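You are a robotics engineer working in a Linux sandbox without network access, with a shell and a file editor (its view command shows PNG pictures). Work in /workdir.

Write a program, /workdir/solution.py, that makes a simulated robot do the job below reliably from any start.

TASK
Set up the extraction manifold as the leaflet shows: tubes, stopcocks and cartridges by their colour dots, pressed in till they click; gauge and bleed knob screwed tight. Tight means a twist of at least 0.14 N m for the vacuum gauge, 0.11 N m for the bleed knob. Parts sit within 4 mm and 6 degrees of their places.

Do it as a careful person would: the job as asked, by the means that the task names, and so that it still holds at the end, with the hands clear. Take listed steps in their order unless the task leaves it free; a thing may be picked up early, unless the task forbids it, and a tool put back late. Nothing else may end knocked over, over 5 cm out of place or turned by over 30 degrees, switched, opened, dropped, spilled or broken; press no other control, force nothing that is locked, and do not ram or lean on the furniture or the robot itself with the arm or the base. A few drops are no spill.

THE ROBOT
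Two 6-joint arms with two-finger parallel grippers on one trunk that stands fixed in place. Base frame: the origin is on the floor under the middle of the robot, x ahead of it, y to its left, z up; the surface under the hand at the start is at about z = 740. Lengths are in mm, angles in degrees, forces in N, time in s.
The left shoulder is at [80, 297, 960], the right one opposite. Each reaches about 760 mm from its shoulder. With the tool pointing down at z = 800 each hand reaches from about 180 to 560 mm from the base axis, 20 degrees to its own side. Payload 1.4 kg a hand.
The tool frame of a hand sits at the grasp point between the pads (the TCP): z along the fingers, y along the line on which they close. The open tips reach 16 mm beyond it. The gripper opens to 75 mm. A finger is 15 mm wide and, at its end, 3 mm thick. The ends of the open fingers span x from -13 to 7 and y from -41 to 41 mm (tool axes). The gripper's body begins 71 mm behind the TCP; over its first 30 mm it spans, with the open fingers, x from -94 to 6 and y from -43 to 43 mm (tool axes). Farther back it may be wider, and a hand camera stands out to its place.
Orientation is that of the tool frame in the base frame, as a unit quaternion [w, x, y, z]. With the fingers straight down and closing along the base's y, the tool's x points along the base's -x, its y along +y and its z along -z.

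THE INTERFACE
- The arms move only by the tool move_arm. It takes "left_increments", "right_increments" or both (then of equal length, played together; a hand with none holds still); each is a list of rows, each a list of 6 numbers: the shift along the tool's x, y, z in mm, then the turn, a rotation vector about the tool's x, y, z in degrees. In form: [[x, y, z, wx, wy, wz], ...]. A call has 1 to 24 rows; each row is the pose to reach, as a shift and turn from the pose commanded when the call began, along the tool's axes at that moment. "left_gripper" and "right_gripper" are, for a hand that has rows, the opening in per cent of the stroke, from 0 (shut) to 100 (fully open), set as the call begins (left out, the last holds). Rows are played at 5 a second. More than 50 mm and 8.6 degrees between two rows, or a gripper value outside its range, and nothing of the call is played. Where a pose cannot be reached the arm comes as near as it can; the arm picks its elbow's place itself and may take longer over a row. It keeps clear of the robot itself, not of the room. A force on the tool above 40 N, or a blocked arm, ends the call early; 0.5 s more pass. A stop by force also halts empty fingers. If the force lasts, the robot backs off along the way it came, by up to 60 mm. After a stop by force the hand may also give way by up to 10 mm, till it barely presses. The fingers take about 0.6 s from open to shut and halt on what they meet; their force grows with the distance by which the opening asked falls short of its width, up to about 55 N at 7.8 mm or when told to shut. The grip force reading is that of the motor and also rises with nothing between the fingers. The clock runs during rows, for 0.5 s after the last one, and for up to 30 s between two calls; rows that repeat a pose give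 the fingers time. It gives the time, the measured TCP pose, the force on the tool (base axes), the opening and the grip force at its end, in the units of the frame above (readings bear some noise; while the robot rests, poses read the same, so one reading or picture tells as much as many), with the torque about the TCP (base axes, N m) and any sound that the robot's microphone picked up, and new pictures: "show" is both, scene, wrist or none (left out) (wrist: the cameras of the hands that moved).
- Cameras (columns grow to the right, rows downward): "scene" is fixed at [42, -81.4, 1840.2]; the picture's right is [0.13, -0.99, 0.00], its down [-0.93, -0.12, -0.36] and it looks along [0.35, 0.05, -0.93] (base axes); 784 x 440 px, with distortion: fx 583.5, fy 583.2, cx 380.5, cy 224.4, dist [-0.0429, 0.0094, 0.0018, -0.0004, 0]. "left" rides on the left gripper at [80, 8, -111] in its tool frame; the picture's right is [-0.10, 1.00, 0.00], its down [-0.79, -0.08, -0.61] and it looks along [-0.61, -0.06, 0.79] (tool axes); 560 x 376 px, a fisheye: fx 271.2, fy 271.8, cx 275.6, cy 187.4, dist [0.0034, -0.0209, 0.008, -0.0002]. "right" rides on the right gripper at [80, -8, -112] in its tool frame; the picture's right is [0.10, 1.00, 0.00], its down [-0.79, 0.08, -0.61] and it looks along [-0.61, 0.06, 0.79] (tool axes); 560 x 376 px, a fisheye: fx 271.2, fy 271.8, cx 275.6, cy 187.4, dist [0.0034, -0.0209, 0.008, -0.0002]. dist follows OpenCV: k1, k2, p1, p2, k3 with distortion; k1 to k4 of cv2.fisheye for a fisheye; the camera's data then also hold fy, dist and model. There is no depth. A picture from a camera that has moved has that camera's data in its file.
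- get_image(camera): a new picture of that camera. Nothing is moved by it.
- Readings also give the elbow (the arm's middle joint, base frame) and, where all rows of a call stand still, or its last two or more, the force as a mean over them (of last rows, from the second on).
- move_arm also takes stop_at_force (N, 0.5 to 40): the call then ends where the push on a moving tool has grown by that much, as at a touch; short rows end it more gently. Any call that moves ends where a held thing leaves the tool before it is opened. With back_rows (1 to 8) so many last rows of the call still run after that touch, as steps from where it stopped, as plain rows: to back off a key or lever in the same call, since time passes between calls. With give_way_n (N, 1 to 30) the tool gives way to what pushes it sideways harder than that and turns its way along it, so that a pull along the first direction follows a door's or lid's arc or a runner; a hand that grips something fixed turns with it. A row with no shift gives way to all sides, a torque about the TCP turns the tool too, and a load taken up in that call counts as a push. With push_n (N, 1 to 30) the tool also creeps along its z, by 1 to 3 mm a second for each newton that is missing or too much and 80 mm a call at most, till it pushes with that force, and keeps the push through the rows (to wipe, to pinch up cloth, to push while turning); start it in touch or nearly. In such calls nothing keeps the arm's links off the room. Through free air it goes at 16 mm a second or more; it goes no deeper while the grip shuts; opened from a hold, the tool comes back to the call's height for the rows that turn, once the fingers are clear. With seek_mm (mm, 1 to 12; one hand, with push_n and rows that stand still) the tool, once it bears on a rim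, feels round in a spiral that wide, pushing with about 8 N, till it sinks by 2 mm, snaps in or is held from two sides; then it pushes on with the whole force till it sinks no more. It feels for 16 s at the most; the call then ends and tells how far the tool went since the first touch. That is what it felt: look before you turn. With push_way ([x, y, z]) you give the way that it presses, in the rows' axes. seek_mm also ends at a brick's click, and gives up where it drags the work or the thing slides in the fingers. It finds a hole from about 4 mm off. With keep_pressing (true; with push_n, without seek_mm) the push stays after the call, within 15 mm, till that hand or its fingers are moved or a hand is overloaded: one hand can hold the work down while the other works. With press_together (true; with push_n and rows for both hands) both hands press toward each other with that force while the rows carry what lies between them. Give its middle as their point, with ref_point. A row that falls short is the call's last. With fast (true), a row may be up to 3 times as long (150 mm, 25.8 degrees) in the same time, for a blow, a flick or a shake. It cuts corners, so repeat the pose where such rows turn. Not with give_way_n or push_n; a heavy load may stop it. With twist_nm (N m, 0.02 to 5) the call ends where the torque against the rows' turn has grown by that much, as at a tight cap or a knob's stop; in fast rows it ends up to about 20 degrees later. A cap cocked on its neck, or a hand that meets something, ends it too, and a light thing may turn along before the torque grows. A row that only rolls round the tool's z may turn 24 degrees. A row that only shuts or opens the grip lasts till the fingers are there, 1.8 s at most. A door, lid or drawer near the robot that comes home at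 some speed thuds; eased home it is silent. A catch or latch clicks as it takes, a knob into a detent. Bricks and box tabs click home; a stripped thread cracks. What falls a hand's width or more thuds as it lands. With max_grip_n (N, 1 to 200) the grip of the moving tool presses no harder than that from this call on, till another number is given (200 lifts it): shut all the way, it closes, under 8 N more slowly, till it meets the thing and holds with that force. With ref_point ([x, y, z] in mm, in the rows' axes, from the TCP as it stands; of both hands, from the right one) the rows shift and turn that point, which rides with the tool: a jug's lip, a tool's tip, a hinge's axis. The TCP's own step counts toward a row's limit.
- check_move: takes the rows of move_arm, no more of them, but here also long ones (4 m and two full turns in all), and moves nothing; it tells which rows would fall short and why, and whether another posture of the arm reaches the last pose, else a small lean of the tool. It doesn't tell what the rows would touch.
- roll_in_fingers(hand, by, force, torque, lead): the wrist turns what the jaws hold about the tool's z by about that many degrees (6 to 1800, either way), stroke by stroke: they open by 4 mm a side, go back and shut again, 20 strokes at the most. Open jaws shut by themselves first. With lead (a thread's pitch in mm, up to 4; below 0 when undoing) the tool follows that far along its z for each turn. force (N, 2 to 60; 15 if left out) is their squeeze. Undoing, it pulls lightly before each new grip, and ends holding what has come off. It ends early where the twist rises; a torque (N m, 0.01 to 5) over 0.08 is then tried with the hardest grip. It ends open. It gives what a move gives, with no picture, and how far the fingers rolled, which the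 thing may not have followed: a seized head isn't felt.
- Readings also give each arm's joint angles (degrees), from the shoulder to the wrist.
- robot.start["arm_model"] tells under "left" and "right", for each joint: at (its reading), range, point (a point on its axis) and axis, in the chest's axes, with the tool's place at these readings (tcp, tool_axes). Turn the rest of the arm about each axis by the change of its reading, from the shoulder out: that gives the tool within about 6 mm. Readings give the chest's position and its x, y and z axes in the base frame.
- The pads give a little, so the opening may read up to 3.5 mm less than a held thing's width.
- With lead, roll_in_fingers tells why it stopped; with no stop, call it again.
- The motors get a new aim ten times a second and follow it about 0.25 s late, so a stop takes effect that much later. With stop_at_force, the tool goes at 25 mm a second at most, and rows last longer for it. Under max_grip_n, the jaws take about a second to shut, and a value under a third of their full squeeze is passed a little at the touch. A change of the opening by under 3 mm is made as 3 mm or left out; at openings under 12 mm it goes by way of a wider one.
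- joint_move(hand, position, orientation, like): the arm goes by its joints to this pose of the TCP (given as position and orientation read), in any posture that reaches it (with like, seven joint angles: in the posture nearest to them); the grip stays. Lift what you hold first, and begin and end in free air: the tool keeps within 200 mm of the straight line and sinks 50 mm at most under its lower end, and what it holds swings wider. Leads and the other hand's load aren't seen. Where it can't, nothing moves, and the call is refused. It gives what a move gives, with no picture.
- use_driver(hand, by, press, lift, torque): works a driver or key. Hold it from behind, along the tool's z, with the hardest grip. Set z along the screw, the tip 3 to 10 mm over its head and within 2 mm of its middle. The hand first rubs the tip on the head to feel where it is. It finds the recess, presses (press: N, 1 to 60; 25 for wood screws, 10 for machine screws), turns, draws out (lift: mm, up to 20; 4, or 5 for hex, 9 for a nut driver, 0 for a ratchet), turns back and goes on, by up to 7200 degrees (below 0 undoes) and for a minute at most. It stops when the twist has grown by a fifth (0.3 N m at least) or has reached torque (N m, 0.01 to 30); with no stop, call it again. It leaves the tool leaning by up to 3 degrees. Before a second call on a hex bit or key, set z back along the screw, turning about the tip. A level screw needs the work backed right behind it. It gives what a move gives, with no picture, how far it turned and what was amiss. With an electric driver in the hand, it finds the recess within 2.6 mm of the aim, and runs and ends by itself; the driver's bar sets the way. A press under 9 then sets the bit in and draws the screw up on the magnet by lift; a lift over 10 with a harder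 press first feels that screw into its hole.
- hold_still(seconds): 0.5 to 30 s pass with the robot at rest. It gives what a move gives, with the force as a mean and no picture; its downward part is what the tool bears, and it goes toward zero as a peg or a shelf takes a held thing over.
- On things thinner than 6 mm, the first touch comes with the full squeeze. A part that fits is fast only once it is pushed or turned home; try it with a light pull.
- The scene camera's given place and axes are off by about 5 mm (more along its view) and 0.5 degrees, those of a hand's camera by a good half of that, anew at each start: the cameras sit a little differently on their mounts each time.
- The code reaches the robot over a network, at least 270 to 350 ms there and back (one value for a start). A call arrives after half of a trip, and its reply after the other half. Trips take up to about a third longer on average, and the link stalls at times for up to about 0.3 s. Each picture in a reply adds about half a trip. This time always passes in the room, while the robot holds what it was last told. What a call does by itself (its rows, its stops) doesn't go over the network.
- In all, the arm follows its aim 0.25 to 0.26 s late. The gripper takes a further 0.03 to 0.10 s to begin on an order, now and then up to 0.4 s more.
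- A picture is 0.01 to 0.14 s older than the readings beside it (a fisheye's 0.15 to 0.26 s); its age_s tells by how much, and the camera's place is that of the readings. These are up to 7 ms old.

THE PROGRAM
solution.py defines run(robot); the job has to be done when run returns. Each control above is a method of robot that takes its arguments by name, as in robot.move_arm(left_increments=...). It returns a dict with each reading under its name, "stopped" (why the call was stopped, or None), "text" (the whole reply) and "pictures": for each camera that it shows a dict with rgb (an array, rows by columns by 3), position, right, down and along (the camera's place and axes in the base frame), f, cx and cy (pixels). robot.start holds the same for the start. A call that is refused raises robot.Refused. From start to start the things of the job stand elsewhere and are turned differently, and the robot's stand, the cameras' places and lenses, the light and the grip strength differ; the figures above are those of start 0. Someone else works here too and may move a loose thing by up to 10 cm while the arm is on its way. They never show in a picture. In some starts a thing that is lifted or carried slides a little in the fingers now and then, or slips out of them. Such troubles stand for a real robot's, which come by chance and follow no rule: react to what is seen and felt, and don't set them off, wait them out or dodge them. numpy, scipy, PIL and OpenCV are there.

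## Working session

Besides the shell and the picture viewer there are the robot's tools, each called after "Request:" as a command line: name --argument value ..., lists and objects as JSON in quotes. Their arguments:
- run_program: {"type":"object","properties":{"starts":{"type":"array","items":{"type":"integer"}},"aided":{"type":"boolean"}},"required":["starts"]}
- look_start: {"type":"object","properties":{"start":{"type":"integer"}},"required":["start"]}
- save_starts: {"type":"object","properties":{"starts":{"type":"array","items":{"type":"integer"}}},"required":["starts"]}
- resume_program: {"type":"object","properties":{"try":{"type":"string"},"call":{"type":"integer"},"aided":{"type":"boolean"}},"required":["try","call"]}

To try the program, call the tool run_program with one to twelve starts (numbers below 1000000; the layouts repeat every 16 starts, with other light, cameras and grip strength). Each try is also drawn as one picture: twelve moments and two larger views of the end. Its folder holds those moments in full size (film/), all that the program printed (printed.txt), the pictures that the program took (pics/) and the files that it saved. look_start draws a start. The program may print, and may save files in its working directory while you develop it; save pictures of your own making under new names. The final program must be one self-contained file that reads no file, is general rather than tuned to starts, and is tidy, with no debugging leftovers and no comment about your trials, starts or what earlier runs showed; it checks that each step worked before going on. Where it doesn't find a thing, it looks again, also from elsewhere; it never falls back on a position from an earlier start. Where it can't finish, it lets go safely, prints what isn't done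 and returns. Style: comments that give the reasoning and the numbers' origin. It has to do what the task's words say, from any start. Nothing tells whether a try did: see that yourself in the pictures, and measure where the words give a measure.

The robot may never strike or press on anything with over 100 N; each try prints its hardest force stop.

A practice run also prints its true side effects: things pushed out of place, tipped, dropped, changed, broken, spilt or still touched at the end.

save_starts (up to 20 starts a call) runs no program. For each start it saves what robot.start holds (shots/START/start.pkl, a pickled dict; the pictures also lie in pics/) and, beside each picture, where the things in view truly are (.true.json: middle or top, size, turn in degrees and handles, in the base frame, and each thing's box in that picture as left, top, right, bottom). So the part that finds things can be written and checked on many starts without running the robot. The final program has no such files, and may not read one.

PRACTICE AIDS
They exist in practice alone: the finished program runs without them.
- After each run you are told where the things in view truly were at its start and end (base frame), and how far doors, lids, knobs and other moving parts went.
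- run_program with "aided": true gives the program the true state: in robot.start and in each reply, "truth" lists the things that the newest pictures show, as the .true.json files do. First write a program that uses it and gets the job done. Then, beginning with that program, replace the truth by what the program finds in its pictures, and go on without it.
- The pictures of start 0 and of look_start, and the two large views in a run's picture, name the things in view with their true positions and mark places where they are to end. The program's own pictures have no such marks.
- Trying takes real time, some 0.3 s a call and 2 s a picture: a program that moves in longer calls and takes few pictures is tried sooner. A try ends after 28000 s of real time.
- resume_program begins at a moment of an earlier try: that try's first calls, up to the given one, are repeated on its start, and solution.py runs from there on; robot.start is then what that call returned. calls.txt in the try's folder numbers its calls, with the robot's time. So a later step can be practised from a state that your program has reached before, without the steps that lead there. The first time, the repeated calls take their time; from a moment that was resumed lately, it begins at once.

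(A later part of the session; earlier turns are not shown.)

Request:
run_program --starts '[3,5,8,10,11,12,14,15]' --aided true

```text
start 3: the program ran to its end; ended at 318 s after 106 calls; force stops 0; side effects: none; picture: runs/029_start3/film.png
truly, at the start (base frame, mm): manifold rack middle [409.0, -432.0, 794.0], turned 2.0 degrees; manifold lid middle [599.0, -384.0, 761.0], turned -95.0 degrees; red collection tube middle [586.0, 179.0, 794.0], turned -107.0 degrees; yellow collection tube middle [562.0, 99.0, 794.0], turned -107.0 degrees; green collection tube middle [611.0, 259.0, 794.0], turned -107.0 degrees; blue collection tube middle [574.0, 139.0, 794.0], turned -107.0 degrees; purple collection tube middle [599.0, 219.0, 794.0], turned -107.0 degrees; red stopcock middle [479.0, 168.0, 779.0], turned -107.0 degrees; red extraction cartridge middle [553.0, 233.0, 781.0], turned -107.0 degrees; yellow stopcock middle [516.0, 288.0, 779.0], turned -107.0 degrees; yellow extraction cartridge middle [528.0, 153.0, 781.0], turned -107.0 degrees; green stopcock middle [467.0, 128.0, 779.0], turned -107.0 degrees; green extraction cartridge middle [540.0, 193.0, 781.0], turned -107.0 degrees; blue stopcock middle [504.0, 248.0, 779.0], turned -107.0 degrees; blue extraction cartridge middle [516.0, 113.0, 781.0], turned -107.0 degrees; purple stopcock middle [491.0, 208.0, 779.0], turned -107.0 degrees
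truly, at the end (base frame, mm): manifold rack middle [409.0, -432.0, 794.0], turned 2.0 degrees; manifold lid middle [599.0, -384.0, 761.0], turned -95.0 degrees; red collection tube middle [586.0, 179.0, 794.0], turned -107.0 degrees; yellow collection tube middle [562.0, 99.0, 794.0], turned -107.0 degrees; green collection tube middle [611.0, 259.0, 794.0], turned -107.0 degrees; blue collection tube middle [574.0, 139.0, 794.0], turned -107.0 degrees; purple collection tube middle [599.0, 219.0, 794.0], turned -107.0 degrees; red stopcock middle [479.0, 168.0, 779.0], turned -107.0 degrees; red extraction cartridge middle [553.0, 233.0, 781.0], turned -107.0 degrees; yellow stopcock middle [516.0, 288.0, 779.0], turned -107.0 degrees; yellow extraction cartridge middle [528.0, 153.0, 781.0], turned -107.0 degrees; green stopcock middle [467.0, 128.0, 779.0], turned -107.0 degrees; green extraction cartridge middle [540.0, 193.0, 781.0], turned -107.0 degrees; blue stopcock middle [504.0, 248.0, 779.0], turned -107.0 degrees; blue extraction cartridge middle [516.0, 113.0, 781.0], turned -107.0 degrees; purple stopcock middle [491.0, 208.0, 779.0], turned -107.0 degrees
Stopped: the gauge is not to be seen.
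calls 107 real 444s cpu 66s troubles 1

start 5: the program ran to its end; ended at 636 s after 270 calls; force stops 0; side effects: none; picture: runs/029_start5/film.png
truly, at the start (base frame, mm): manifold rack middle [279.0, -475.0, 794.0], turned -33.0 degrees; manifold lid middle [500.0, -504.0, 761.0], turned -112.0 degrees; red collection tube middle [539.0, 254.0, 794.0], turned -70.0 degrees; yellow collection tube middle [568.0, 175.0, 794.0], turned -70.0 degrees; green collection tube middle [511.0, 333.0, 794.0], turned -70.0 degrees; blue collection tube middle [554.0, 215.0, 794.0], turned -70.0 degrees; purple collection tube middle [525.0, 294.0, 794.0], turned -70.0 degrees; red stopcock middle [460.0, 181.0, 779.0], turned -70.0 degrees; red extraction cartridge middle [480.0, 277.0, 781.0], turned -70.0 degrees; yellow stopcock middle [417.0, 299.0, 779.0], turned -70.0 degrees; yellow extraction cartridge middle [509.0, 198.0, 781.0], turned -70.0 degrees; green stopcock middle [475.0, 141.0, 779.0], turned -70.0 degrees; green extraction cartridge middle [494.0, 238.0, 781.0], turned -70.0 degrees; blue stopcock middle [432.0, 260.0, 779.0], turned -70.0 degrees; blue extraction cartridge middle [523.0, 5.0, 749.0], turned 172.0 degrees; purple stopcock middle [446.0, 220.0, 779.0], turned -70.0 degrees
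truly, at the end (base frame, mm): manifold rack middle [245.0, -212.0, 789.0], turned -59.0 degrees; manifold lid middle [500.0, -504.0, 761.0], turned -112.0 degrees; red collection tube middle [539.0, 254.0, 794.0], turned -70.0 degrees; yellow collection tube middle [568.0, 175.0, 794.0], turned -70.0 degrees; green collection tube middle [511.0, 333.0, 794.0], turned -70.0 degrees; blue collection tube middle [554.0, 215.0, 794.0], turned -70.0 degrees; purple collection tube middle [525.0, 294.0, 794.0], turned -70.0 degrees; red stopcock middle [460.0, 181.0, 779.0], turned -70.0 degrees; red extraction cartridge middle [480.0, 277.0, 781.0], turned -70.0 degrees; yellow stopcock middle [417.0, 299.0, 779.0], turned -70.0 degrees; yellow extraction cartridge middle [509.0, 198.0, 781.0], turned -70.0 degrees; green stopcock middle [475.0, 141.0, 779.0], turned -70.0 degrees; green extraction cartridge middle [494.0, 238.0, 781.0], turned -70.0 degrees; blue stopcock middle [432.0, 260.0, 779.0], turned -70.0 degrees; blue extraction cartridge middle [523.0, 5.0, 749.0], turned 172.0 degrees; purple stopcock middle [446.0, 220.0, 779.0], turned -70.0 degrees
gauge 1  ; knob 1  ; rack 0 no hand can bring the rack to its place ; calls 271 real 829s cpu 69s troubles 6

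start 8: the program ran to its end; ended at 1150 s after 551 calls; force stops 1, the hardest at 40 N; side effects: none; picture: runs/029_start8/film.png
truly, at the start (base frame, mm): manifold rack middle [543.0, -366.0, 794.0], turned 174.0 degrees; manifold lid middle [561.0, -587.0, 761.0], turned 163.0 degrees; red collection tube middle [562.0, 151.0, 794.0], turned -90.0 degrees; yellow collection tube middle [562.0, 67.0, 794.0], turned -90.0 degrees; green collection tube middle [563.0, 235.0, 794.0], turned -90.0 degrees; blue collection tube middle [562.0, 109.0, 794.0], turned -90.0 degrees; purple collection tube middle [563.0, 193.0, 794.0], turned -90.0 degrees; red stopcock middle [463.0, 110.0, 779.0], turned -90.0 degrees; red extraction cartridge middle [515.0, 194.0, 781.0], turned -90.0 degrees; yellow stopcock middle [464.0, 236.0, 779.0], turned -90.0 degrees; yellow extraction cartridge middle [514.0, 110.0, 781.0], turned -90.0 degrees; green stopcock middle [462.0, 68.0, 779.0], turned -90.0 degrees; green extraction cartridge middle [514.0, 152.0, 781.0], turned -90.0 degrees; blue stopcock middle [463.0, 194.0, 779.0], turned -90.0 degrees; blue extraction cartridge middle [514.0, 68.0, 781.0], turned -90.0 degrees; purple stopcock middle [463.0, 152.0, 779.0], turned -90.0 degrees
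truly, at the end (base frame, mm): manifold rack middle [540.0, -175.0, 804.0], turned -94.0 degrees; manifold lid middle [539.0, -176.0, 865.0], turned -94.0 degrees; red collection tube middle [547.0, -84.0, 804.0], turned 99.0 degrees; yellow collection tube middle [569.0, 67.0, 794.0], turned -90.0 degrees; green collection tube middle [563.0, 235.0, 794.0], turned -90.0 degrees; blue collection tube middle [564.0, 109.0, 794.0], turned -90.0 degrees; purple collection tube middle [564.0, 193.0, 794.0], turned -90.0 degrees; red stopcock middle [542.0, -86.0, 896.0], turned -95.0 degrees; red extraction cartridge middle [546.0, -88.0, 942.0], turned -110.0 degrees; yellow stopcock middle [465.0, 234.0, 779.0], turned -89.0 degrees; green extraction cartridge middle [516.0, 150.0, 781.0], turned -90.0 degrees; blue stopcock middle [464.0, 193.0, 779.0], turned -90.0 degrees; purple extraction cartridge middle [479.0, 329.0, 749.0], turned -1.0 degrees; vacuum gauge middle [448.0, -137.0, 790.0], turned -120.0 degrees; bleed knob middle [443.0, -201.0, 788.0], turned 87.0 degrees; manifold tank middle [504.0, -174.0, 802.0], turned -94.0 degrees
gauge 1  ; knob 1  ; rack 1  ; tube 1  ; lid 1  ; stopcock 1  ; cartridge 1  ; calls 552 real 1676s cpu 119s troubles 11

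start 10: the program ran to its end; ended at 801 s after 356 calls; force stops 0; side effects: spe rack is still touched; picture: runs/029_start10/film.png
truly, at the start (base frame, mm): manifold rack middle [459.0, -393.0, 794.0], turned -92.0 degrees; manifold lid middle [595.0, -300.0, 761.0], turned -109.0 degrees; red collection tube middle [520.0, 315.0, 794.0], turned -84.0 degrees; yellow collection tube middle [529.0, 231.0, 794.0], turned -84.0 degrees; green collection tube middle [512.0, 398.0, 794.0], turned -84.0 degrees; blue collection tube middle [525.0, 273.0, 794.0], turned -84.0 degrees; purple collection tube middle [516.0, 356.0, 794.0], turned -84.0 degrees; red stopcock middle [426.0, 263.0, 779.0], turned -84.0 degrees; red extraction cartridge middle [468.0, 351.0, 781.0], turned -84.0 degrees; yellow stopcock middle [413.0, 388.0, 779.0], turned -84.0 degrees; yellow extraction cartridge middle [477.0, 268.0, 781.0], turned -84.0 degrees; green stopcock middle [430.0, 221.0, 779.0], turned -84.0 degrees; green extraction cartridge middle [473.0, 310.0, 781.0], turned -84.0 degrees; blue stopcock middle [417.0, 346.0, 779.0], turned -84.0 degrees; blue extraction cartridge middle [608.0, 150.0, 749.0], turned 21.0 degrees; purple stopcock middle [422.0, 304.0, 779.0], turned -84.0 degrees
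truly, at the end (base frame, mm): manifold rack middle [196.0, -192.0, 772.0], turned -42.0 degrees; manifold lid middle [595.0, -300.0, 761.0], turned -109.0 degrees; red collection tube middle [520.0, 315.0, 794.0], turned -84.0 degrees; yellow collection tube middle [529.0, 231.0, 794.0], turned -84.0 degrees; green collection tube middle [512.0, 398.0, 794.0], turned -84.0 degrees; blue collection tube middle [525.0, 273.0, 794.0], turned -84.0 degrees; purple collection tube middle [516.0, 356.0, 794.0], turned -84.0 degrees; red stopcock middle [426.0, 263.0, 779.0], turned -84.0 degrees; red extraction cartridge middle [468.0, 351.0, 781.0], turned -84.0 degrees; yellow stopcock middle [413.0, 388.0, 779.0], turned -84.0 degrees; yellow extraction cartridge middle [477.0, 268.0, 781.0], turned -84.0 degrees; green stopcock middle [430.0, 221.0, 779.0], turned -84.0 degrees; green extraction cartridge middle [473.0, 310.0, 781.0], turned -84.0 degrees; blue stopcock middle [417.0, 346.0, 779.0], turned -84.0 degrees; blue extraction cartridge middle [608.0, 150.0, 749.0], turned 21.0 degrees; purple stopcock middle [422.0, 304.0, 779.0], turned -84.0 degrees
gauge 1  ; knob 1  ; rack 0 the rack is not to be seen ; calls 357 real 1171s cpu 108s troubles 4

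start 11: the program ran to its end; ended at 646 s after 268 calls; force stops 0; side effects: none; picture: runs/029_start11/film.png
truly, at the start (base frame, mm): manifold rack middle [574.0, -339.0, 794.0], turned -90.0 degrees; manifold lid middle [704.0, -312.0, 761.0], turned 100.0 degrees; red collection tube middle [547.0, 266.0, 794.0], turned -96.0 degrees; yellow collection tube middle [538.0, 182.0, 794.0], turned -96.0 degrees; green collection tube middle [557.0, 349.0, 794.0], turned -96.0 degrees; blue collection tube middle [543.0, 224.0, 794.0], turned -96.0 degrees; purple collection tube middle [552.0, 307.0, 794.0], turned -96.0 degrees; red stopcock middle [444.0, 235.0, 779.0], turned -96.0 degrees; red extraction cartridge middle [504.0, 313.0, 781.0], turned -96.0 degrees; yellow stopcock middle [458.0, 360.0, 779.0], turned -96.0 degrees; yellow extraction cartridge middle [495.0, 229.0, 781.0], turned -96.0 degrees; green stopcock middle [439.0, 193.0, 779.0], turned -96.0 degrees; green extraction cartridge middle [500.0, 271.0, 781.0], turned -96.0 degrees; blue stopcock middle [453.0, 318.0, 779.0], turned -96.0 degrees; blue extraction cartridge middle [490.0, 187.0, 781.0], turned -96.0 degrees; purple stopcock middle [449.0, 277.0, 779.0], turned -96.0 degrees
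truly, at the end (base frame, mm): manifold rack middle [677.0, -125.0, 797.0], turned -102.0 degrees; manifold lid middle [707.0, -315.0, 761.0], turned 98.0 degrees; red collection tube middle [547.0, 266.0, 794.0], turned -96.0 degrees; yellow collection tube middle [538.0, 182.0, 794.0], turned -96.0 degrees; green collection tube middle [557.0, 349.0, 794.0], turned -96.0 degrees; blue collection tube middle [543.0, 224.0, 794.0], turned -96.0 degrees; purple collection tube middle [552.0, 307.0, 794.0], turned -96.0 degrees; red stopcock middle [444.0, 235.0, 779.0], turned -96.0 degrees; red extraction cartridge middle [504.0, 313.0, 781.0], turned -96.0 degrees; yellow stopcock middle [458.0, 360.0, 779.0], turned -96.0 degrees; yellow extraction cartridge middle [495.0, 229.0, 781.0], turned -96.0 degrees; green stopcock middle [439.0, 193.0, 779.0], turned -96.0 degrees; green extraction cartridge middle [500.0, 271.0, 781.0], turned -96.0 degrees; blue stopcock middle [453.0, 318.0, 779.0], turned -96.0 degrees; blue extraction cartridge middle [490.0, 187.0, 781.0], turned -96.0 degrees; purple stopcock middle [449.0, 277.0, 779.0], turned -96.0 degrees
gauge 1  ; knob 1  ; rack 0 the rack is not to be seen ; calls 269 real 851s cpu 82s troubles 6

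start 12: the program ran to its end; ended at 963 s after 420 calls; force stops 0; side effects: none; picture: runs/029_start12/film.png
truly, at the start (base frame, mm): manifold rack middle [441.0, -376.0, 794.0], turned -81.0 degrees; manifold lid middle [606.0, -191.0, 761.0], turned 98.0 degrees; red collection tube middle [522.0, 210.0, 794.0], turned -64.0 degrees; yellow collection tube middle [559.0, 135.0, 794.0], turned -64.0 degrees; green collection tube middle [484.0, 285.0, 794.0], turned -64.0 degrees; blue collection tube middle [540.0, 172.0, 794.0], turned -64.0 degrees; purple collection tube middle [503.0, 248.0, 794.0], turned -64.0 degrees; red extraction cartridge middle [460.0, 226.0, 781.0], turned -64.0 degrees; yellow stopcock middle [395.0, 241.0, 779.0], turned -64.0 degrees; yellow extraction cartridge middle [497.0, 151.0, 781.0], turned -64.0 degrees; green stopcock middle [470.0, 91.0, 779.0], turned -64.0 degrees; green extraction cartridge middle [479.0, 189.0, 781.0], turned -64.0 degrees; blue stopcock middle [414.0, 203.0, 779.0], turned -64.0 degrees; blue extraction cartridge middle [516.0, 113.0, 781.0], turned -64.0 degrees; purple stopcock middle [433.0, 166.0, 779.0], turned -64.0 degrees; purple extraction cartridge middle [507.0, 399.0, 749.0], turned -6.0 degrees
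truly, at the end (base frame, mm): manifold rack middle [480.0, -116.0, 804.0], turned -87.0 degrees; manifold lid middle [479.0, -117.0, 865.0], turned -88.0 degrees; red collection tube middle [477.0, -26.0, 804.0], turned 48.0 degrees; yellow collection tube middle [560.0, 135.0, 794.0], turned -64.0 degrees; green collection tube middle [486.0, 286.0, 794.0], turned -64.0 degrees; blue collection tube middle [541.0, 173.0, 794.0], turned -64.0 degrees; purple collection tube middle [504.0, 249.0, 794.0], turned -64.0 degrees; red stopcock middle [457.0, 128.0, 779.0], turned 32.0 degrees; red extraction cartridge middle [461.0, 228.0, 781.0], turned -64.0 degrees; yellow stopcock middle [397.0, 243.0, 779.0], turned -64.0 degrees; yellow extraction cartridge middle [498.0, 152.0, 781.0], turned -64.0 degrees; green stopcock middle [470.0, 92.0, 779.0], turned -64.0 degrees; green extraction cartridge middle [480.0, 190.0, 781.0], turned -64.0 degrees; blue stopcock middle [415.0, 205.0, 779.0], turned -64.0 degrees; blue extraction cartridge middle [516.0, 114.0, 781.0], turned -64.0 degrees; purple stopcock middle [434.0, 167.0, 779.0], turned -64.0 degrees
gauge 1  ; knob 1  ; rack 1  ; tube 1  ; lid 1  ; stopcock 0 no hand can bring the red stopcock to its place ; cartridge 0 the red cartridge has no stopcock to go on (no drop); calls 421 real 1378s cpu 94s troubles 9

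start 14: the program ran to its end; ended at 858 s after 384 calls; force stops 0; side effects: none; picture: runs/029_start14/film.png
truly, at the start (base frame, mm): manifold rack middle [469.0, -501.0, 794.0], turned -71.0 degrees; manifold lid middle [687.0, -449.0, 761.0], turned 46.0 degrees; red collection tube middle [546.0, 224.0, 794.0], turned -88.0 degrees; yellow collection tube middle [549.0, 140.0, 794.0], turned -88.0 degrees; green collection tube middle [542.0, 308.0, 794.0], turned -88.0 degrees; blue collection tube middle [547.0, 182.0, 794.0], turned -88.0 degrees; purple collection tube middle [544.0, 266.0, 794.0], turned -88.0 degrees; red stopcock middle [448.0, 178.0, 779.0], turned -88.0 degrees; red extraction cartridge middle [496.0, 264.0, 781.0], turned -88.0 degrees; yellow stopcock middle [443.0, 304.0, 779.0], turned -88.0 degrees; yellow extraction cartridge middle [499.0, 180.0, 781.0], turned -88.0 degrees; green stopcock middle [450.0, 137.0, 779.0], turned -88.0 degrees; green extraction cartridge middle [498.0, 222.0, 781.0], turned -88.0 degrees; blue stopcock middle [445.0, 262.0, 779.0], turned -88.0 degrees; blue extraction cartridge middle [501.0, 139.0, 781.0], turned -88.0 degrees; purple stopcock middle [446.0, 220.0, 779.0], turned -88.0 degrees
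truly, at the end (base frame, mm): manifold rack middle [512.0, -86.0, 804.0], turned -83.0 degrees; manifold lid middle [511.0, -85.0, 865.0], turned -83.0 degrees; red collection tube middle [546.0, 225.0, 794.0], turned -88.0 degrees; yellow collection tube middle [549.0, 141.0, 794.0], turned -88.0 degrees; green collection tube middle [510.0, -68.0, 804.0], turned -62.0 degrees; blue collection tube middle [548.0, 183.0, 794.0], turned -88.0 degrees; purple collection tube middle [545.0, 267.0, 794.0], turned -88.0 degrees; red stopcock middle [449.0, 179.0, 779.0], turned -88.0 degrees; red extraction cartridge middle [497.0, 265.0, 781.0], turned -88.0 degrees; yellow stopcock middle [444.0, 305.0, 779.0], turned -88.0 degrees; yellow extraction cartridge middle [500.0, 181.0, 781.0], turned -88.0 degrees; green stopcock middle [454.0, 134.0, 779.0], turned 5.0 degrees; green extraction cartridge middle [498.0, 223.0, 781.0], turned -88.0 degrees; blue stopcock middle [446.0, 263.0, 779.0], turned -88.0 degrees; blue extraction cartridge middle [502.0, 139.0, 781.0], turned -88.0 degrees; purple stopcock middle [447.0, 221.0, 779.0], turned -88.0 degrees
gauge 1  ; knob 1  ; rack 1  ; tube 1  ; lid 1  ; stopcock 0 no hand can bring the green stopcock to its place ; cartridge 0 the green cartridge has no stopcock to go on (no drop); calls 385 real 1184s cpu 71s troubles 9

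start 15: the program ran to its end; ended at 593 s after 260 calls; force stops 0; side effects: none; picture: runs/029_start15/film.png
truly, at the start (base frame, mm): manifold rack middle [344.0, -433.0, 794.0], turned 95.0 degrees; manifold lid middle [517.0, -518.0, 761.0], turned 87.0 degrees; red collection tube middle [335.0, 123.0, 794.0], turned -122.0 degrees; yellow collection tube middle [290.0, 52.0, 794.0], turned -122.0 degrees; green collection tube middle [379.0, 194.0, 794.0], turned -122.0 degrees; blue collection tube middle [312.0, 88.0, 794.0], turned -122.0 degrees; purple collection tube middle [357.0, 159.0, 794.0], turned -122.0 degrees; red stopcock middle [228.0, 141.0, 779.0], turned -122.0 degrees; red extraction cartridge middle [316.0, 184.0, 781.0], turned -122.0 degrees; yellow stopcock middle [295.0, 247.0, 779.0], turned -122.0 degrees; yellow extraction cartridge middle [272.0, 113.0, 781.0], turned -122.0 degrees; green stopcock middle [206.0, 105.0, 779.0], turned -122.0 degrees; green extraction cartridge middle [294.0, 149.0, 781.0], turned -122.0 degrees; blue stopcock middle [273.0, 212.0, 779.0], turned -122.0 degrees; blue extraction cartridge middle [249.0, 78.0, 781.0], turned -122.0 degrees; purple stopcock middle [251.0, 176.0, 779.0], turned -122.0 degrees
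truly, at the end (base frame, mm): manifold rack middle [424.0, -398.0, 776.0], turned -165.0 degrees; manifold lid middle [517.0, -519.0, 761.0], turned 87.0 degrees; red collection tube middle [335.0, 123.0, 794.0], turned -122.0 degrees; yellow collection tube middle [290.0, 52.0, 794.0], turned -122.0 degrees; green collection tube middle [379.0, 194.0, 794.0], turned -122.0 degrees; blue collection tube middle [312.0, 88.0, 794.0], turned -122.0 degrees; purple collection tube middle [357.0, 159.0, 794.0], turned -122.0 degrees; red stopcock middle [228.0, 141.0, 779.0], turned -122.0 degrees; red extraction cartridge middle [316.0, 184.0, 781.0], turned -122.0 degrees; yellow stopcock middle [295.0, 247.0, 779.0], turned -122.0 degrees; yellow extraction cartridge middle [272.0, 113.0, 781.0], turned -122.0 degrees; green stopcock middle [206.0, 105.0, 779.0], turned -122.0 degrees; green extraction cartridge middle [294.0, 149.0, 781.0], turned -122.0 degrees; blue stopcock middle [273.0, 212.0, 779.0], turned -122.0 degrees; blue extraction cartridge middle [249.0, 78.0, 781.0], turned -122.0 degrees; purple stopcock middle [251.0, 176.0, 779.0], turned -122.0 degrees
gauge 1  ; knob 1  ; rack 0 the rack is not to be seen ; calls 261 real 824s cpu 71s troubles 4
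```

```bash
cd /workdir; ls; wc -l src/*.py; ls runs | tail -12
```

```text
dev
pics
runs
shots
solution.py
src
src_023
src_024
src_026
src_027
start0
v
   103 src/a_base.py
   149 src/b_shapes.py
   175 src/b_things.py
   320 src/c_vision.py
   144 src/d_arm.py
    77 src/e_world.py
   450 src/f_plan.py
   277 src/g_belief.py
   361 src/h_scout.py
   238 src/i_hands.py
   188 src/j_job.py
  2482 total
028_start4
028_start6
028_start7
028_start9
029_start10
029_start11
029_start12
029_start14
029_start15
029_start3
029_start5
029_start8
```

```bash
cd /workdir; cat src/h_scout.py
```

```text
# ---------------------------------------------------------------- finding things

# The large things, and how well each tells the camera's pose.
LANDMARKS = {'tank': 1.0, 'tray': 1.0, 'rack': 1.0, 'lid': 1.2, 'stand': 0.3, 'leaflet': 0.2}
# The merit that a thing in good view reaches and that other things taken for it do not.
CONVINCING = dict(tank=110, tray=150, rack=105, lid=135, stand=68, leaflet=52,
                  gauge=34, knob=22, cartridge=18, tube=18, stopcock=20, plug=16)
# The survey: rings round the shoulder (radius, lean) and the first joint's angles on each. At 990
# the hand is over all but the leaflet, which stands beyond the outer ring.
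TOUR = ((210, 0, (-45, 5, 55)), (310, 5, (45, 15, -15, -45)), (400, 22, (-25, 5, 35)))
PARKED = np.array([-50, *TUCKED])


class Sighting:
    """A place at which a view seems to show a thing."""

    def __init__(self, thing, view, fit, start):
        self.view, self.fit, self.start = view, fit, start
        self.share, self.count = fit.last['share'], fit.last['count']
        # An edge that is found counts for it, one that is missing a little less against it.
        self.merit = self.count * (1.6 - 0.6 / self.share)
        self.pose = nudged(start, fit.change(1))
        self.middle = apply(self.pose, thing.edges[:, POINT].mean(0))
        eye = apply(inverse(self.pose), view.camera()[:3, 3])
        for surface, colour, merit, cost in COATS.get(thing.kind, ()):
            points = surface[facing(surface, eye), POINT]
            seen = apply(inverse(view.camera()) @ self.pose, points[~screened(points, eye, Solids(thing.solids(pose())))])
            pixels = fit.picture.project(seen[fit.picture.shows(seen)])
            if len(pixels) > 2:
                self.merit += (merit + cost) * fit.picture.is_colour(pixels, colour or thing.colour).mean() - cost
        # Small things roll off large ones, whose dots and parts are what is most often mistaken for them.
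        if thing.kind in RESTS and Solids(thing.solids(start)).low[:, 2].min() > BENCH + 12:
            self.merit -= CONVINCING[thing.kind] / 3
        # Between two poses of one thing, missing edges weigh more; and one askew has more freedom to fit.
        self.rank = self.merit * self.share ** 2 * (1 if thing.rests(start) else 0.75)


class Scout:
    """Moves the arms through free air and keeps the world up to date from their pictures."""

    def __init__(self, robot):
        self.world = World()
        self.belief = Belief(self.world)
        self.arms = {hand: Arm(robot, hand, self.belief) for hand in HANDS}

    def offer(self, fit, edges, at, spread, screens, least):
        origin = pose(at[:3, 3])
        return fit.add(moved(inverse(origin) @ at, edges), origin, spread, screens=screens, least=least)

    def match(self, view, focus=()):
        """Fit the known things to a view and learn from it. Gives the fit and the things seen."""
        world, belief, hand = self.world, self.belief, view.arm.hand
        belief.arrive(hand, view.joints)
        picture, tool, camera = view.picture(), view.tool(), inverse(view.camera())
        fit = Fit(picture, tool, view.arm.mount, 1.3 * belief.spread(hand, view.joints))
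        screens = world.screens(more=view.load.solids(tool @ view.hold, False) if view.load else ())
        shown = {}
        for thing in world.placed():
            points = apply(camera @ thing.pose, thing.edges[:, POINT])
            if thing.seat is None and (thing in focus or thing.kind not in RESTS):
                shown[thing] = (picture.shows(points) & (np.linalg.norm(points, axis=1) < 600)).mean()
        seen = {}
        # Large things in full view come first: they are hard to mistake, and narrow the search.
        for thing in sorted(shown, key=lambda t: -shown[t] * LANDMARKS.get(t.kind, 0)):
            if shown[thing] > 0.2:
                belief.loosen(thing, np.array([0.2, 0.2, 0, 0, 0, 0.1]) * (thing is not world.tank))
                spread = 1.3 * belief.spread(thing) + (0.4, 0.4, 0.2, 0.1, 0.1, 0.3)
                # The gauge's steel mirrors the bench, so half of its outline may not show. What sits in the tank cannot be far.
                least = 0.43 if thing is world.gauge else 0.5 if thing.done else 0.58
                number = self.offer(fit, world.edges(thing, focus), thing.pose, spread, screens, least)
                if number:
                    seen[thing], thing.missed = number, 0
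                elif thing.kind in LANDMARKS and fit.last['share'] < 0.4 and fit.last['shown'] > 0.7 * CONVINCING[thing.kind]:
                    thing.missed += 1
        if seen:
            belief.learn(hand, view.joints, fit, seen)
        if view.load:
            self.match_load(view, picture)
        return fit, seen

    def match_load(self, view, picture):
        """See how a thing lies in the hand: between flat pads it can slide, swing about the closing line and roll.

        A large slide is only believed if it explains the picture clearly better than a small one.
        """
        arm, thing, grasp, best, least = view.arm, view.load, view.arm.grasp, None, 0
        pads = spun(1, heading(grasp[[2, 0], 2]), (0, 0, 8))
        edges, roll = moved(inverse(pads) @ grasp, thing.edges), 4 if thing.kind == 'stopcock' else 0.7
        # Anything may lie behind a held thing, so its pale parts can as well be the darker side of an edge.
        edges[edges[:, TINT].min(1) > 0, EITHER] = 1
        screens = self.world.screens(more=thing.solids(view.tool() @ grasp, False))
        # A thing that was gripped askew may or may not have squared itself to the pads.
        askew = 1 + 35 * abs(grasp[1, 2])
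        for spread, share in (((1.2, 0.5, 0.7, askew, 2.5, roll), 0.4), ((4, 0.5, 4, askew, 8, roll), 0.52)):
            fit = Fit(picture, view.tool(), arm.mount, [0] * 6)
            if fit.add(edges, pads, spread, True, screens, share, view.gap) and fit.last['count'] > least:
                best, arm.hold = fit, fit.pose(1) @ inverse(pads) @ grasp
                arm.grasp = arm.hold if least else grasp
            least = 1.25 * fit.last['count'] + 4
        return best

    def sight(self, view, thing, start):
        """Match a thing near a pose in one view. Gives a sighting, or None."""
        world, fit = self.world, Fit(view.picture(), view.tool(), view.arm.mount, [0.1] * 3 + [0.01] * 3)
        # What the camera's pose may be off by shows as a thing that floats or leans.
        doubt = self.belief.spread(view.arm.hand, view.joints) + 3 * (not thing.rests(start))
        spread = [4, 4, 2 + doubt[:3].max(), *[0.5 + doubt[3:].max()] * 2, 8 if thing.kind in RESTS else 2.5]
        screens = world.screens([thing] + world.riders(thing), thing.solids(start, False))
        return self.offer(fit, world.edges(thing), start, spread, screens, 0.38) and Sighting(thing, view, fit, start)

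    def scan(self, view, thing, area=AREA):
        """Search a view for a thing. Gives sightings, the best first."""
        world, picture, camera = self.world, view.picture(), view.camera()
        others = [s for t in world.placed([thing] + world.riders(thing)) for s in t.solids(clear=t is not world.tank)]
        taken, edges, ground, starts = Solids(others), world.edges(thing), world.ground(area, thing), []
        dotted = thing in (world.rack, world.lid)
        rare = ON_END.get(thing.kind, []) + PROPPED.get(thing.kind, [])
        for rest in RESTS.get(thing.kind, [pose()]) + rare * thing.astray:
            if thing.kind in RESTS:
                headings = [0] if thing.kind in SPINNING and abs(rest[2, 2]) > 0.99 else range(0, 360, 9)
            else:
                headings = range(-135, -45, 2) if thing is world.leaflet else range(0, 360, 4)
            # The gauge shows either its dial or its stem, so each gets candidates of its own.
            for marks in zip(thing.marks()) if thing is world.gauge else [thing.marks()[::1 + dotted]]:
                starts += candidates(picture, camera, edges, marks, rest, ground, taken, headings)
        if dotted and thing.astray:
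            starts += candidates_askew(picture, camera, edges, thing.marks())
        sightings = list(filter(None, (self.sight(view, thing, start) for start in starts)))
        # Two things cannot be in one place.
        if thing.kind in VALVE_HOLES and sightings:
            points = skin(others)[:, :3]
            sightings = [s for s in sightings if Solids(thing.solids(s.pose)).distance(points, 0).min() > -6]
        return sorted(sightings, key=lambda sighting: -sighting.rank)

    def accept(self, thing, sighting):
        view, flat = sighting.view, thing.rests(sighting.start)
        self.world.put(thing, sighting.start)
        thing.seat, thing.astray = None, False
        self.belief.loosen(thing, (40, 40, 0.3, 0.1, 0.1, 10) if flat else (40, 40, 10, 5, 5, 10), kept=0)
        self.belief.arrive(view.arm.hand, view.joints)
        self.belief.learn(view.arm.hand, view.joints, sighting.fit, {thing: 1})
        thing.depth = 0.0 if flat else self.world.sunk(thing)

    def settle(self, thing, site, spin):
        """Note that a thing now stands at a site. The rack and the lid have play in the tank, so they stay their own."""
        self.world.put(thing, site.place() @ spin)
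        thing.seat, thing.depth, thing.astray = None if thing.kind in LANDMARKS else site.seat, site.depth, False
        self.belief.loosen(thing, (1.2, 1.2, 1, 0.1, 0.1, 0.4) if site.seat else (3, 3, 0.3, 0.1, 0.1, 3), kept=0)

    def travel(self, arm, end, opening=None):
        """Move an arm to a posture or a pose, after the other one has got out of the way."""
        for other in self.arms.values():
            if other is not arm and np.abs(other.joints - PARKED).max() > 10 and end is not PARKED:
                self.travel(other, PARKED)
        end = posture(arm.hand, end) if end.ndim == 2 else end
        opening = None if arm.load else opening
        load = (skin(arm.load.solids(arm.hold)), harm_of_a_fall(self.world, arm.load, arm.hold)) if arm.load else ()
        way = find_way(arm.hand, posture(arm.hand, arm.place()), end, arm.gap, self.world.obstacles(), opening, *load)
        arm.refuge = 0.0
        for k, joints in enumerate(way[1:], 2):
            arm.swing(joints, opening=opening if k == len(way) else None)
        arm.refuge = arm.place()[2, 3]

    def tour(self, move):
        """Pictures of the whole bench from both hands."""
        views = []
        for arm in (self.arms['right'], self.arms['left']):
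            for radius, lean, swings in TOUR:
                for swing in swings:
                    joints = posture(arm.hand, tool_pose(shoulder(arm.hand) + (radius, 0, 30), 0, lean))
                    move(arm, np.r_[swing, joints[1:]], opening=STROKE)
                    views.append(arm.view())
            move(arm, PARKED)
        return views

    def look_at(self, point, skip=0):
        """Point a hand at a spot from close by; `skip` passes over the views that were best."""
        options, solids, screens = [], self.world.obstacles(more=self.world.fallen()), self.world.screens()
        glass = Solids(self.world.tank.solids() if self.world.tank.pose is not None else [])
        for hand, aside, lean, distance in itertools.product(HANDS, range(-90, 91, 30), (0, 20, 40), (100, 150, 220)):
            T = tool_pose(point, heading(point - shoulder(hand)) + aside, lean) @ pose((0, 0, -distance))
            joints, eye = posture(hand, T), apply(T, self.arms[hand].mount[:3, 3])
            if leeway(joints).min() > 5 and clearance(hand, joints, STROKE, solids) > 20:
                hidden = [screened(point[None], eye, some, 0, 25)[0] for some in (screens, glass)]
                options.append((strain(joints) + distance / 25 + abs(lean - 25) / 15 + 20 * hidden[0] + 3 * hidden[1], hand, T, eye))
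        chosen = []
        for _, hand, T, eye in sorted(options, key=lambda option: option[0]):
            if all(angle_between(eye - point, other - point) > 18 for _, _, other in chosen):
                chosen.append((hand, T, eye))
        if len(chosen) <= skip:
            raise Trouble('no hand can look there')
        hand, T, _ = chosen[skip]
        self.travel(self.arms[hand], T, STROKE)
        return self.arms[hand].view()

    def inspect(self, thing, point, radius):
        """Look for a thing round a spot from close by, and take it into the world if it is there.

        From one side a small thing can look the same in two poses, so unless one pose stands out,
        there are more views and each pose is judged by all of them.
        """
        area = [(max(middle - radius, low), min(middle + radius, high)) for middle, (low, high) in zip(point, AREA)]
        point = np.array([*point[:2], BENCH + (20 if thing.kind in RESTS else 80)])
        views, starts, need = [], [], CONVINCING[thing.kind]
        for skip in range(4 if thing.astray else 3):
            try:
                views.append(self.look_at(point, skip))
            except Trouble:
                continue
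            self.match(views[-1])
            starts += [sighting.start for sighting in self.scan(views[-1], thing, area)[:6]]
            rows = [list(filter(None, (self.sight(view, thing, start) for view in views))) for start in starts]
            rows = [(sum(s.rank for s in row), sum(sorted(s.merit for s in row)[-2:]), max(row, key=lambda s: s.rank)) for row in rows if row]
            rank, merit, best = max(rows, key=lambda row: row[0], default=(0, 0, None))
            if merit > need / 2:
                point = best.middle
                plain = best.share > 0.78 and all(other < 0.6 * rank or max(apart(s.pose, best.pose)) < 20 for other, _, s in rows)
                if merit > (1 if plain else 1.4) * need and (plain or len(views) > 1):
                    self.accept(thing, best)
                    for view in views:
                        self.match(view, [thing])
                    return True
            elif skip and not thing.astray:
                break
        return False

    def search(self, thing, views):
        """Find a thing in the views of a tour: whatever looks like it gets a closer look."""
        doubtful, tried = [], []

        def holds(sighting):
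            if any(np.linalg.norm(sighting.middle - other) < 25 for other in tried):
                return False
            tried.append(sighting.middle)
            return self.inspect(thing, sighting.middle, 50 if thing.kind in RESTS else 170)

        def support(sighting):
            return sum(s.merit ** 2 for s in doubtful if np.linalg.norm(s.middle - sighting.middle) < 12)

        for view in views:
            for sighting in self.scan(view, thing)[:2]:
                if sighting.merit >= 0.8 * CONVINCING[thing.kind] and sighting.share > 0.75 and holds(sighting):
                    return
                doubtful.append(sighting)
        if not any(len(tried) < 8 and holds(sighting) for sighting in sorted(doubtful, key=support, reverse=True)):
            raise Impasse(f'the {thing.name} is not to be seen')

    def confirm(self, arm, thing):
        """Check from the hand's picture that a thing, or the one that it stands in, has not been moved."""
        loose = thing if thing.seat is None else thing.seat
        seen = self.match(arm.view(), [thing])[1]
        if not (loose in seen or loose.depth or loose.vouched):
            before, loose.astray = loose.pose, True
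            self.relocate(loose)
            # Found at the same place, it is only hard to see from here.
            loose.vouched = apart(before, loose.pose)[0] < 6
            raise Trouble(f'the {loose.name} was not seen where it had been')

    def stands_in(self, site):
        """Whether a picture shows the site's thing standing there; if so it is noted, turned as it is seen."""
        thing = site.thing
        top = site.own.high.max(0) * EZ + site.at[:3, 3] * (1, 1, 0)
        view = self.look_at(top)
        screens = self.world.screens(more=thing.solids(site.place(), False))
        edges = thing.edges[np.hypot(*thing.edges[:, :2].T) < 8] if thing.kind == 'stopcock' else thing.edges
        if not self.offer(self.match(view)[0], edges, site.place(), (1, 1, 2, 2, 2, 2), screens, 0.6):
            return False
        angle = self.lever_angle(site, [view, self.look_at(top, 1)]) if thing.kind == 'stopcock' else 0
        self.settle(thing, site, spun(2, angle))
        return True

    def lever_angle(self, site, views):
        """How far a stopcock is turned in its site, as these views bear it out best."""
        starts = site.place() @ spun(2, np.arange(0, 360, 10))
        rows = [list(filter(None, (self.sight(view, site.thing, start) for view in views))) for start in starts]
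        ranks = np.array([sum(sighting.rank for sighting in row) for row in rows])
        return heading((np.exp(ranks / 2) - 1) @ spokes(len(starts)))

    def relocate(self, thing, sites=()):
        """Find a thing again: in a hole that it may have dropped into, near its last place, or anywhere."""
        middle = apply(thing.pose, thing.edges[:, POINT].mean(0))
        for arm in self.arms.values():
            arm.withdraw()
        holes = [site for site in [*sites, *free_holes(self.world, thing)]
                 if site.seat and np.hypot(*(thing.pose - site.at)[:2, 3]) < 17]
        if holes and self.stands_in(holes[0]):
            return
        if not self.inspect(thing, middle, 140 if thing.kind in RESTS else 250):
            views = self.tour(self.travel)
            for view in views:
                self.match(view)
            self.search(thing, views)

    def catch_up(self):
        """Find large things again that two pictures in a row should have shown: someone may have moved them."""
        for thing in self.world.placed():
            if thing.missed > 1 and not thing.depth and thing is not self.world.leaflet:
                self.inspect(thing, thing.pose[:3, 3], 250)
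                # If it is only hard to see, this is not to happen after every other picture.
                thing.missed = -6

    def read_tray(self, views):
        """Tell by their bands' colours which parts stand in which holes of the tray."""
        world = self.world
        holes = [(kind, world.tray.pose @ pose((x, y, z))) for kind, (y, z, _) in TRAY_ROWS.items() for x in TRAY_X]
        screens = world.screens(more=[s for kind, T in holes for s in Thing(kind).solids(T)])
        votes, counts = np.zeros((len(holes), len(COLOURS))), np.full(len(holes), 1e-6)
        for view in views:
            picture, camera = view.picture(), view.camera()
            for k, (kind, T) in enumerate(holes):
                radius, low, high = BANDS[kind]
                toward = heading(camera[:3, 3] - T[:3, 3])
                band = np.array([T[:3, 3] + turn(2, toward + side) @ (radius, 0, z)
                                 for side in (-35, 0, 35) for z in np.linspace(low + 2, high - 2, 4)])
                seen = apply(inverse(camera), band[~screened(band, camera[:3, 3], screens)])
                seen = seen[picture.shows(seen) & (np.linalg.norm(seen, axis=1) < 450)]
                votes[k] += [picture.is_colour(picture.project(seen), colour).sum() for colour in COLOURS]
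                counts[k] += len(seen)
        shares = votes / counts[:, None]
        for row, kind in enumerate(TRAY_ROWS):
            table = shares[6 * row:6 * row + 6].T
            for part, colour, hole in zip(world.parts[kind], *linear_sum_assignment(-table)):
                part.paint(COLOURS[colour])
                if table[colour, hole] > 0.3:
                    part.pose, part.seat = holes[6 * row + hole][1], world.tray
        world.plug.pose, world.plug.seat = holes[12 + shares[12:].max(1).argmin()][1], world.tray
        for part in world.riders(world.tray):
            part.depth = TRAY_TOP - (part.pose - world.tray.pose)[2, 3]
        world.stocked = True

    def survey(self):
        world = self.world
        self.arms['left'].swing(PARKED)
        views = self.tour(lambda arm, joints, **options: arm.swing(joints, **options))
        for arm in self.arms.values():
            arm.calibrate([view for view in views if view.arm is arm])
        large, best = [getattr(world, kind) for kind in LANDMARKS], {}
        for view in views:
            self.match(view)
            for thing in large:
                for sighting in self.scan(view, thing)[:1] if thing.pose is None else ():
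                    if sighting.merit >= CONVINCING[thing.kind] and sighting.share > 0.8:
                        self.accept(thing, sighting)
                    elif thing not in best or sighting.merit > best[thing].merit:
                        best[thing] = sighting
        if world.leaflet.pose is None and world.leaflet in best:
            self.accept(world.leaflet, best[world.leaflet])
        for view in views:
            self.match(view)
        for thing in large:
            if thing.pose is None:
                self.search(thing, views)
        close = self.look_at(apply(world.tray.pose, (0, -10, 100)))
        self.match(close)
        self.read_tray(views + [close])
        for thing in world.things:
            if thing.pose is None:
                self.search(thing, views)
        world.mark_borders()
```

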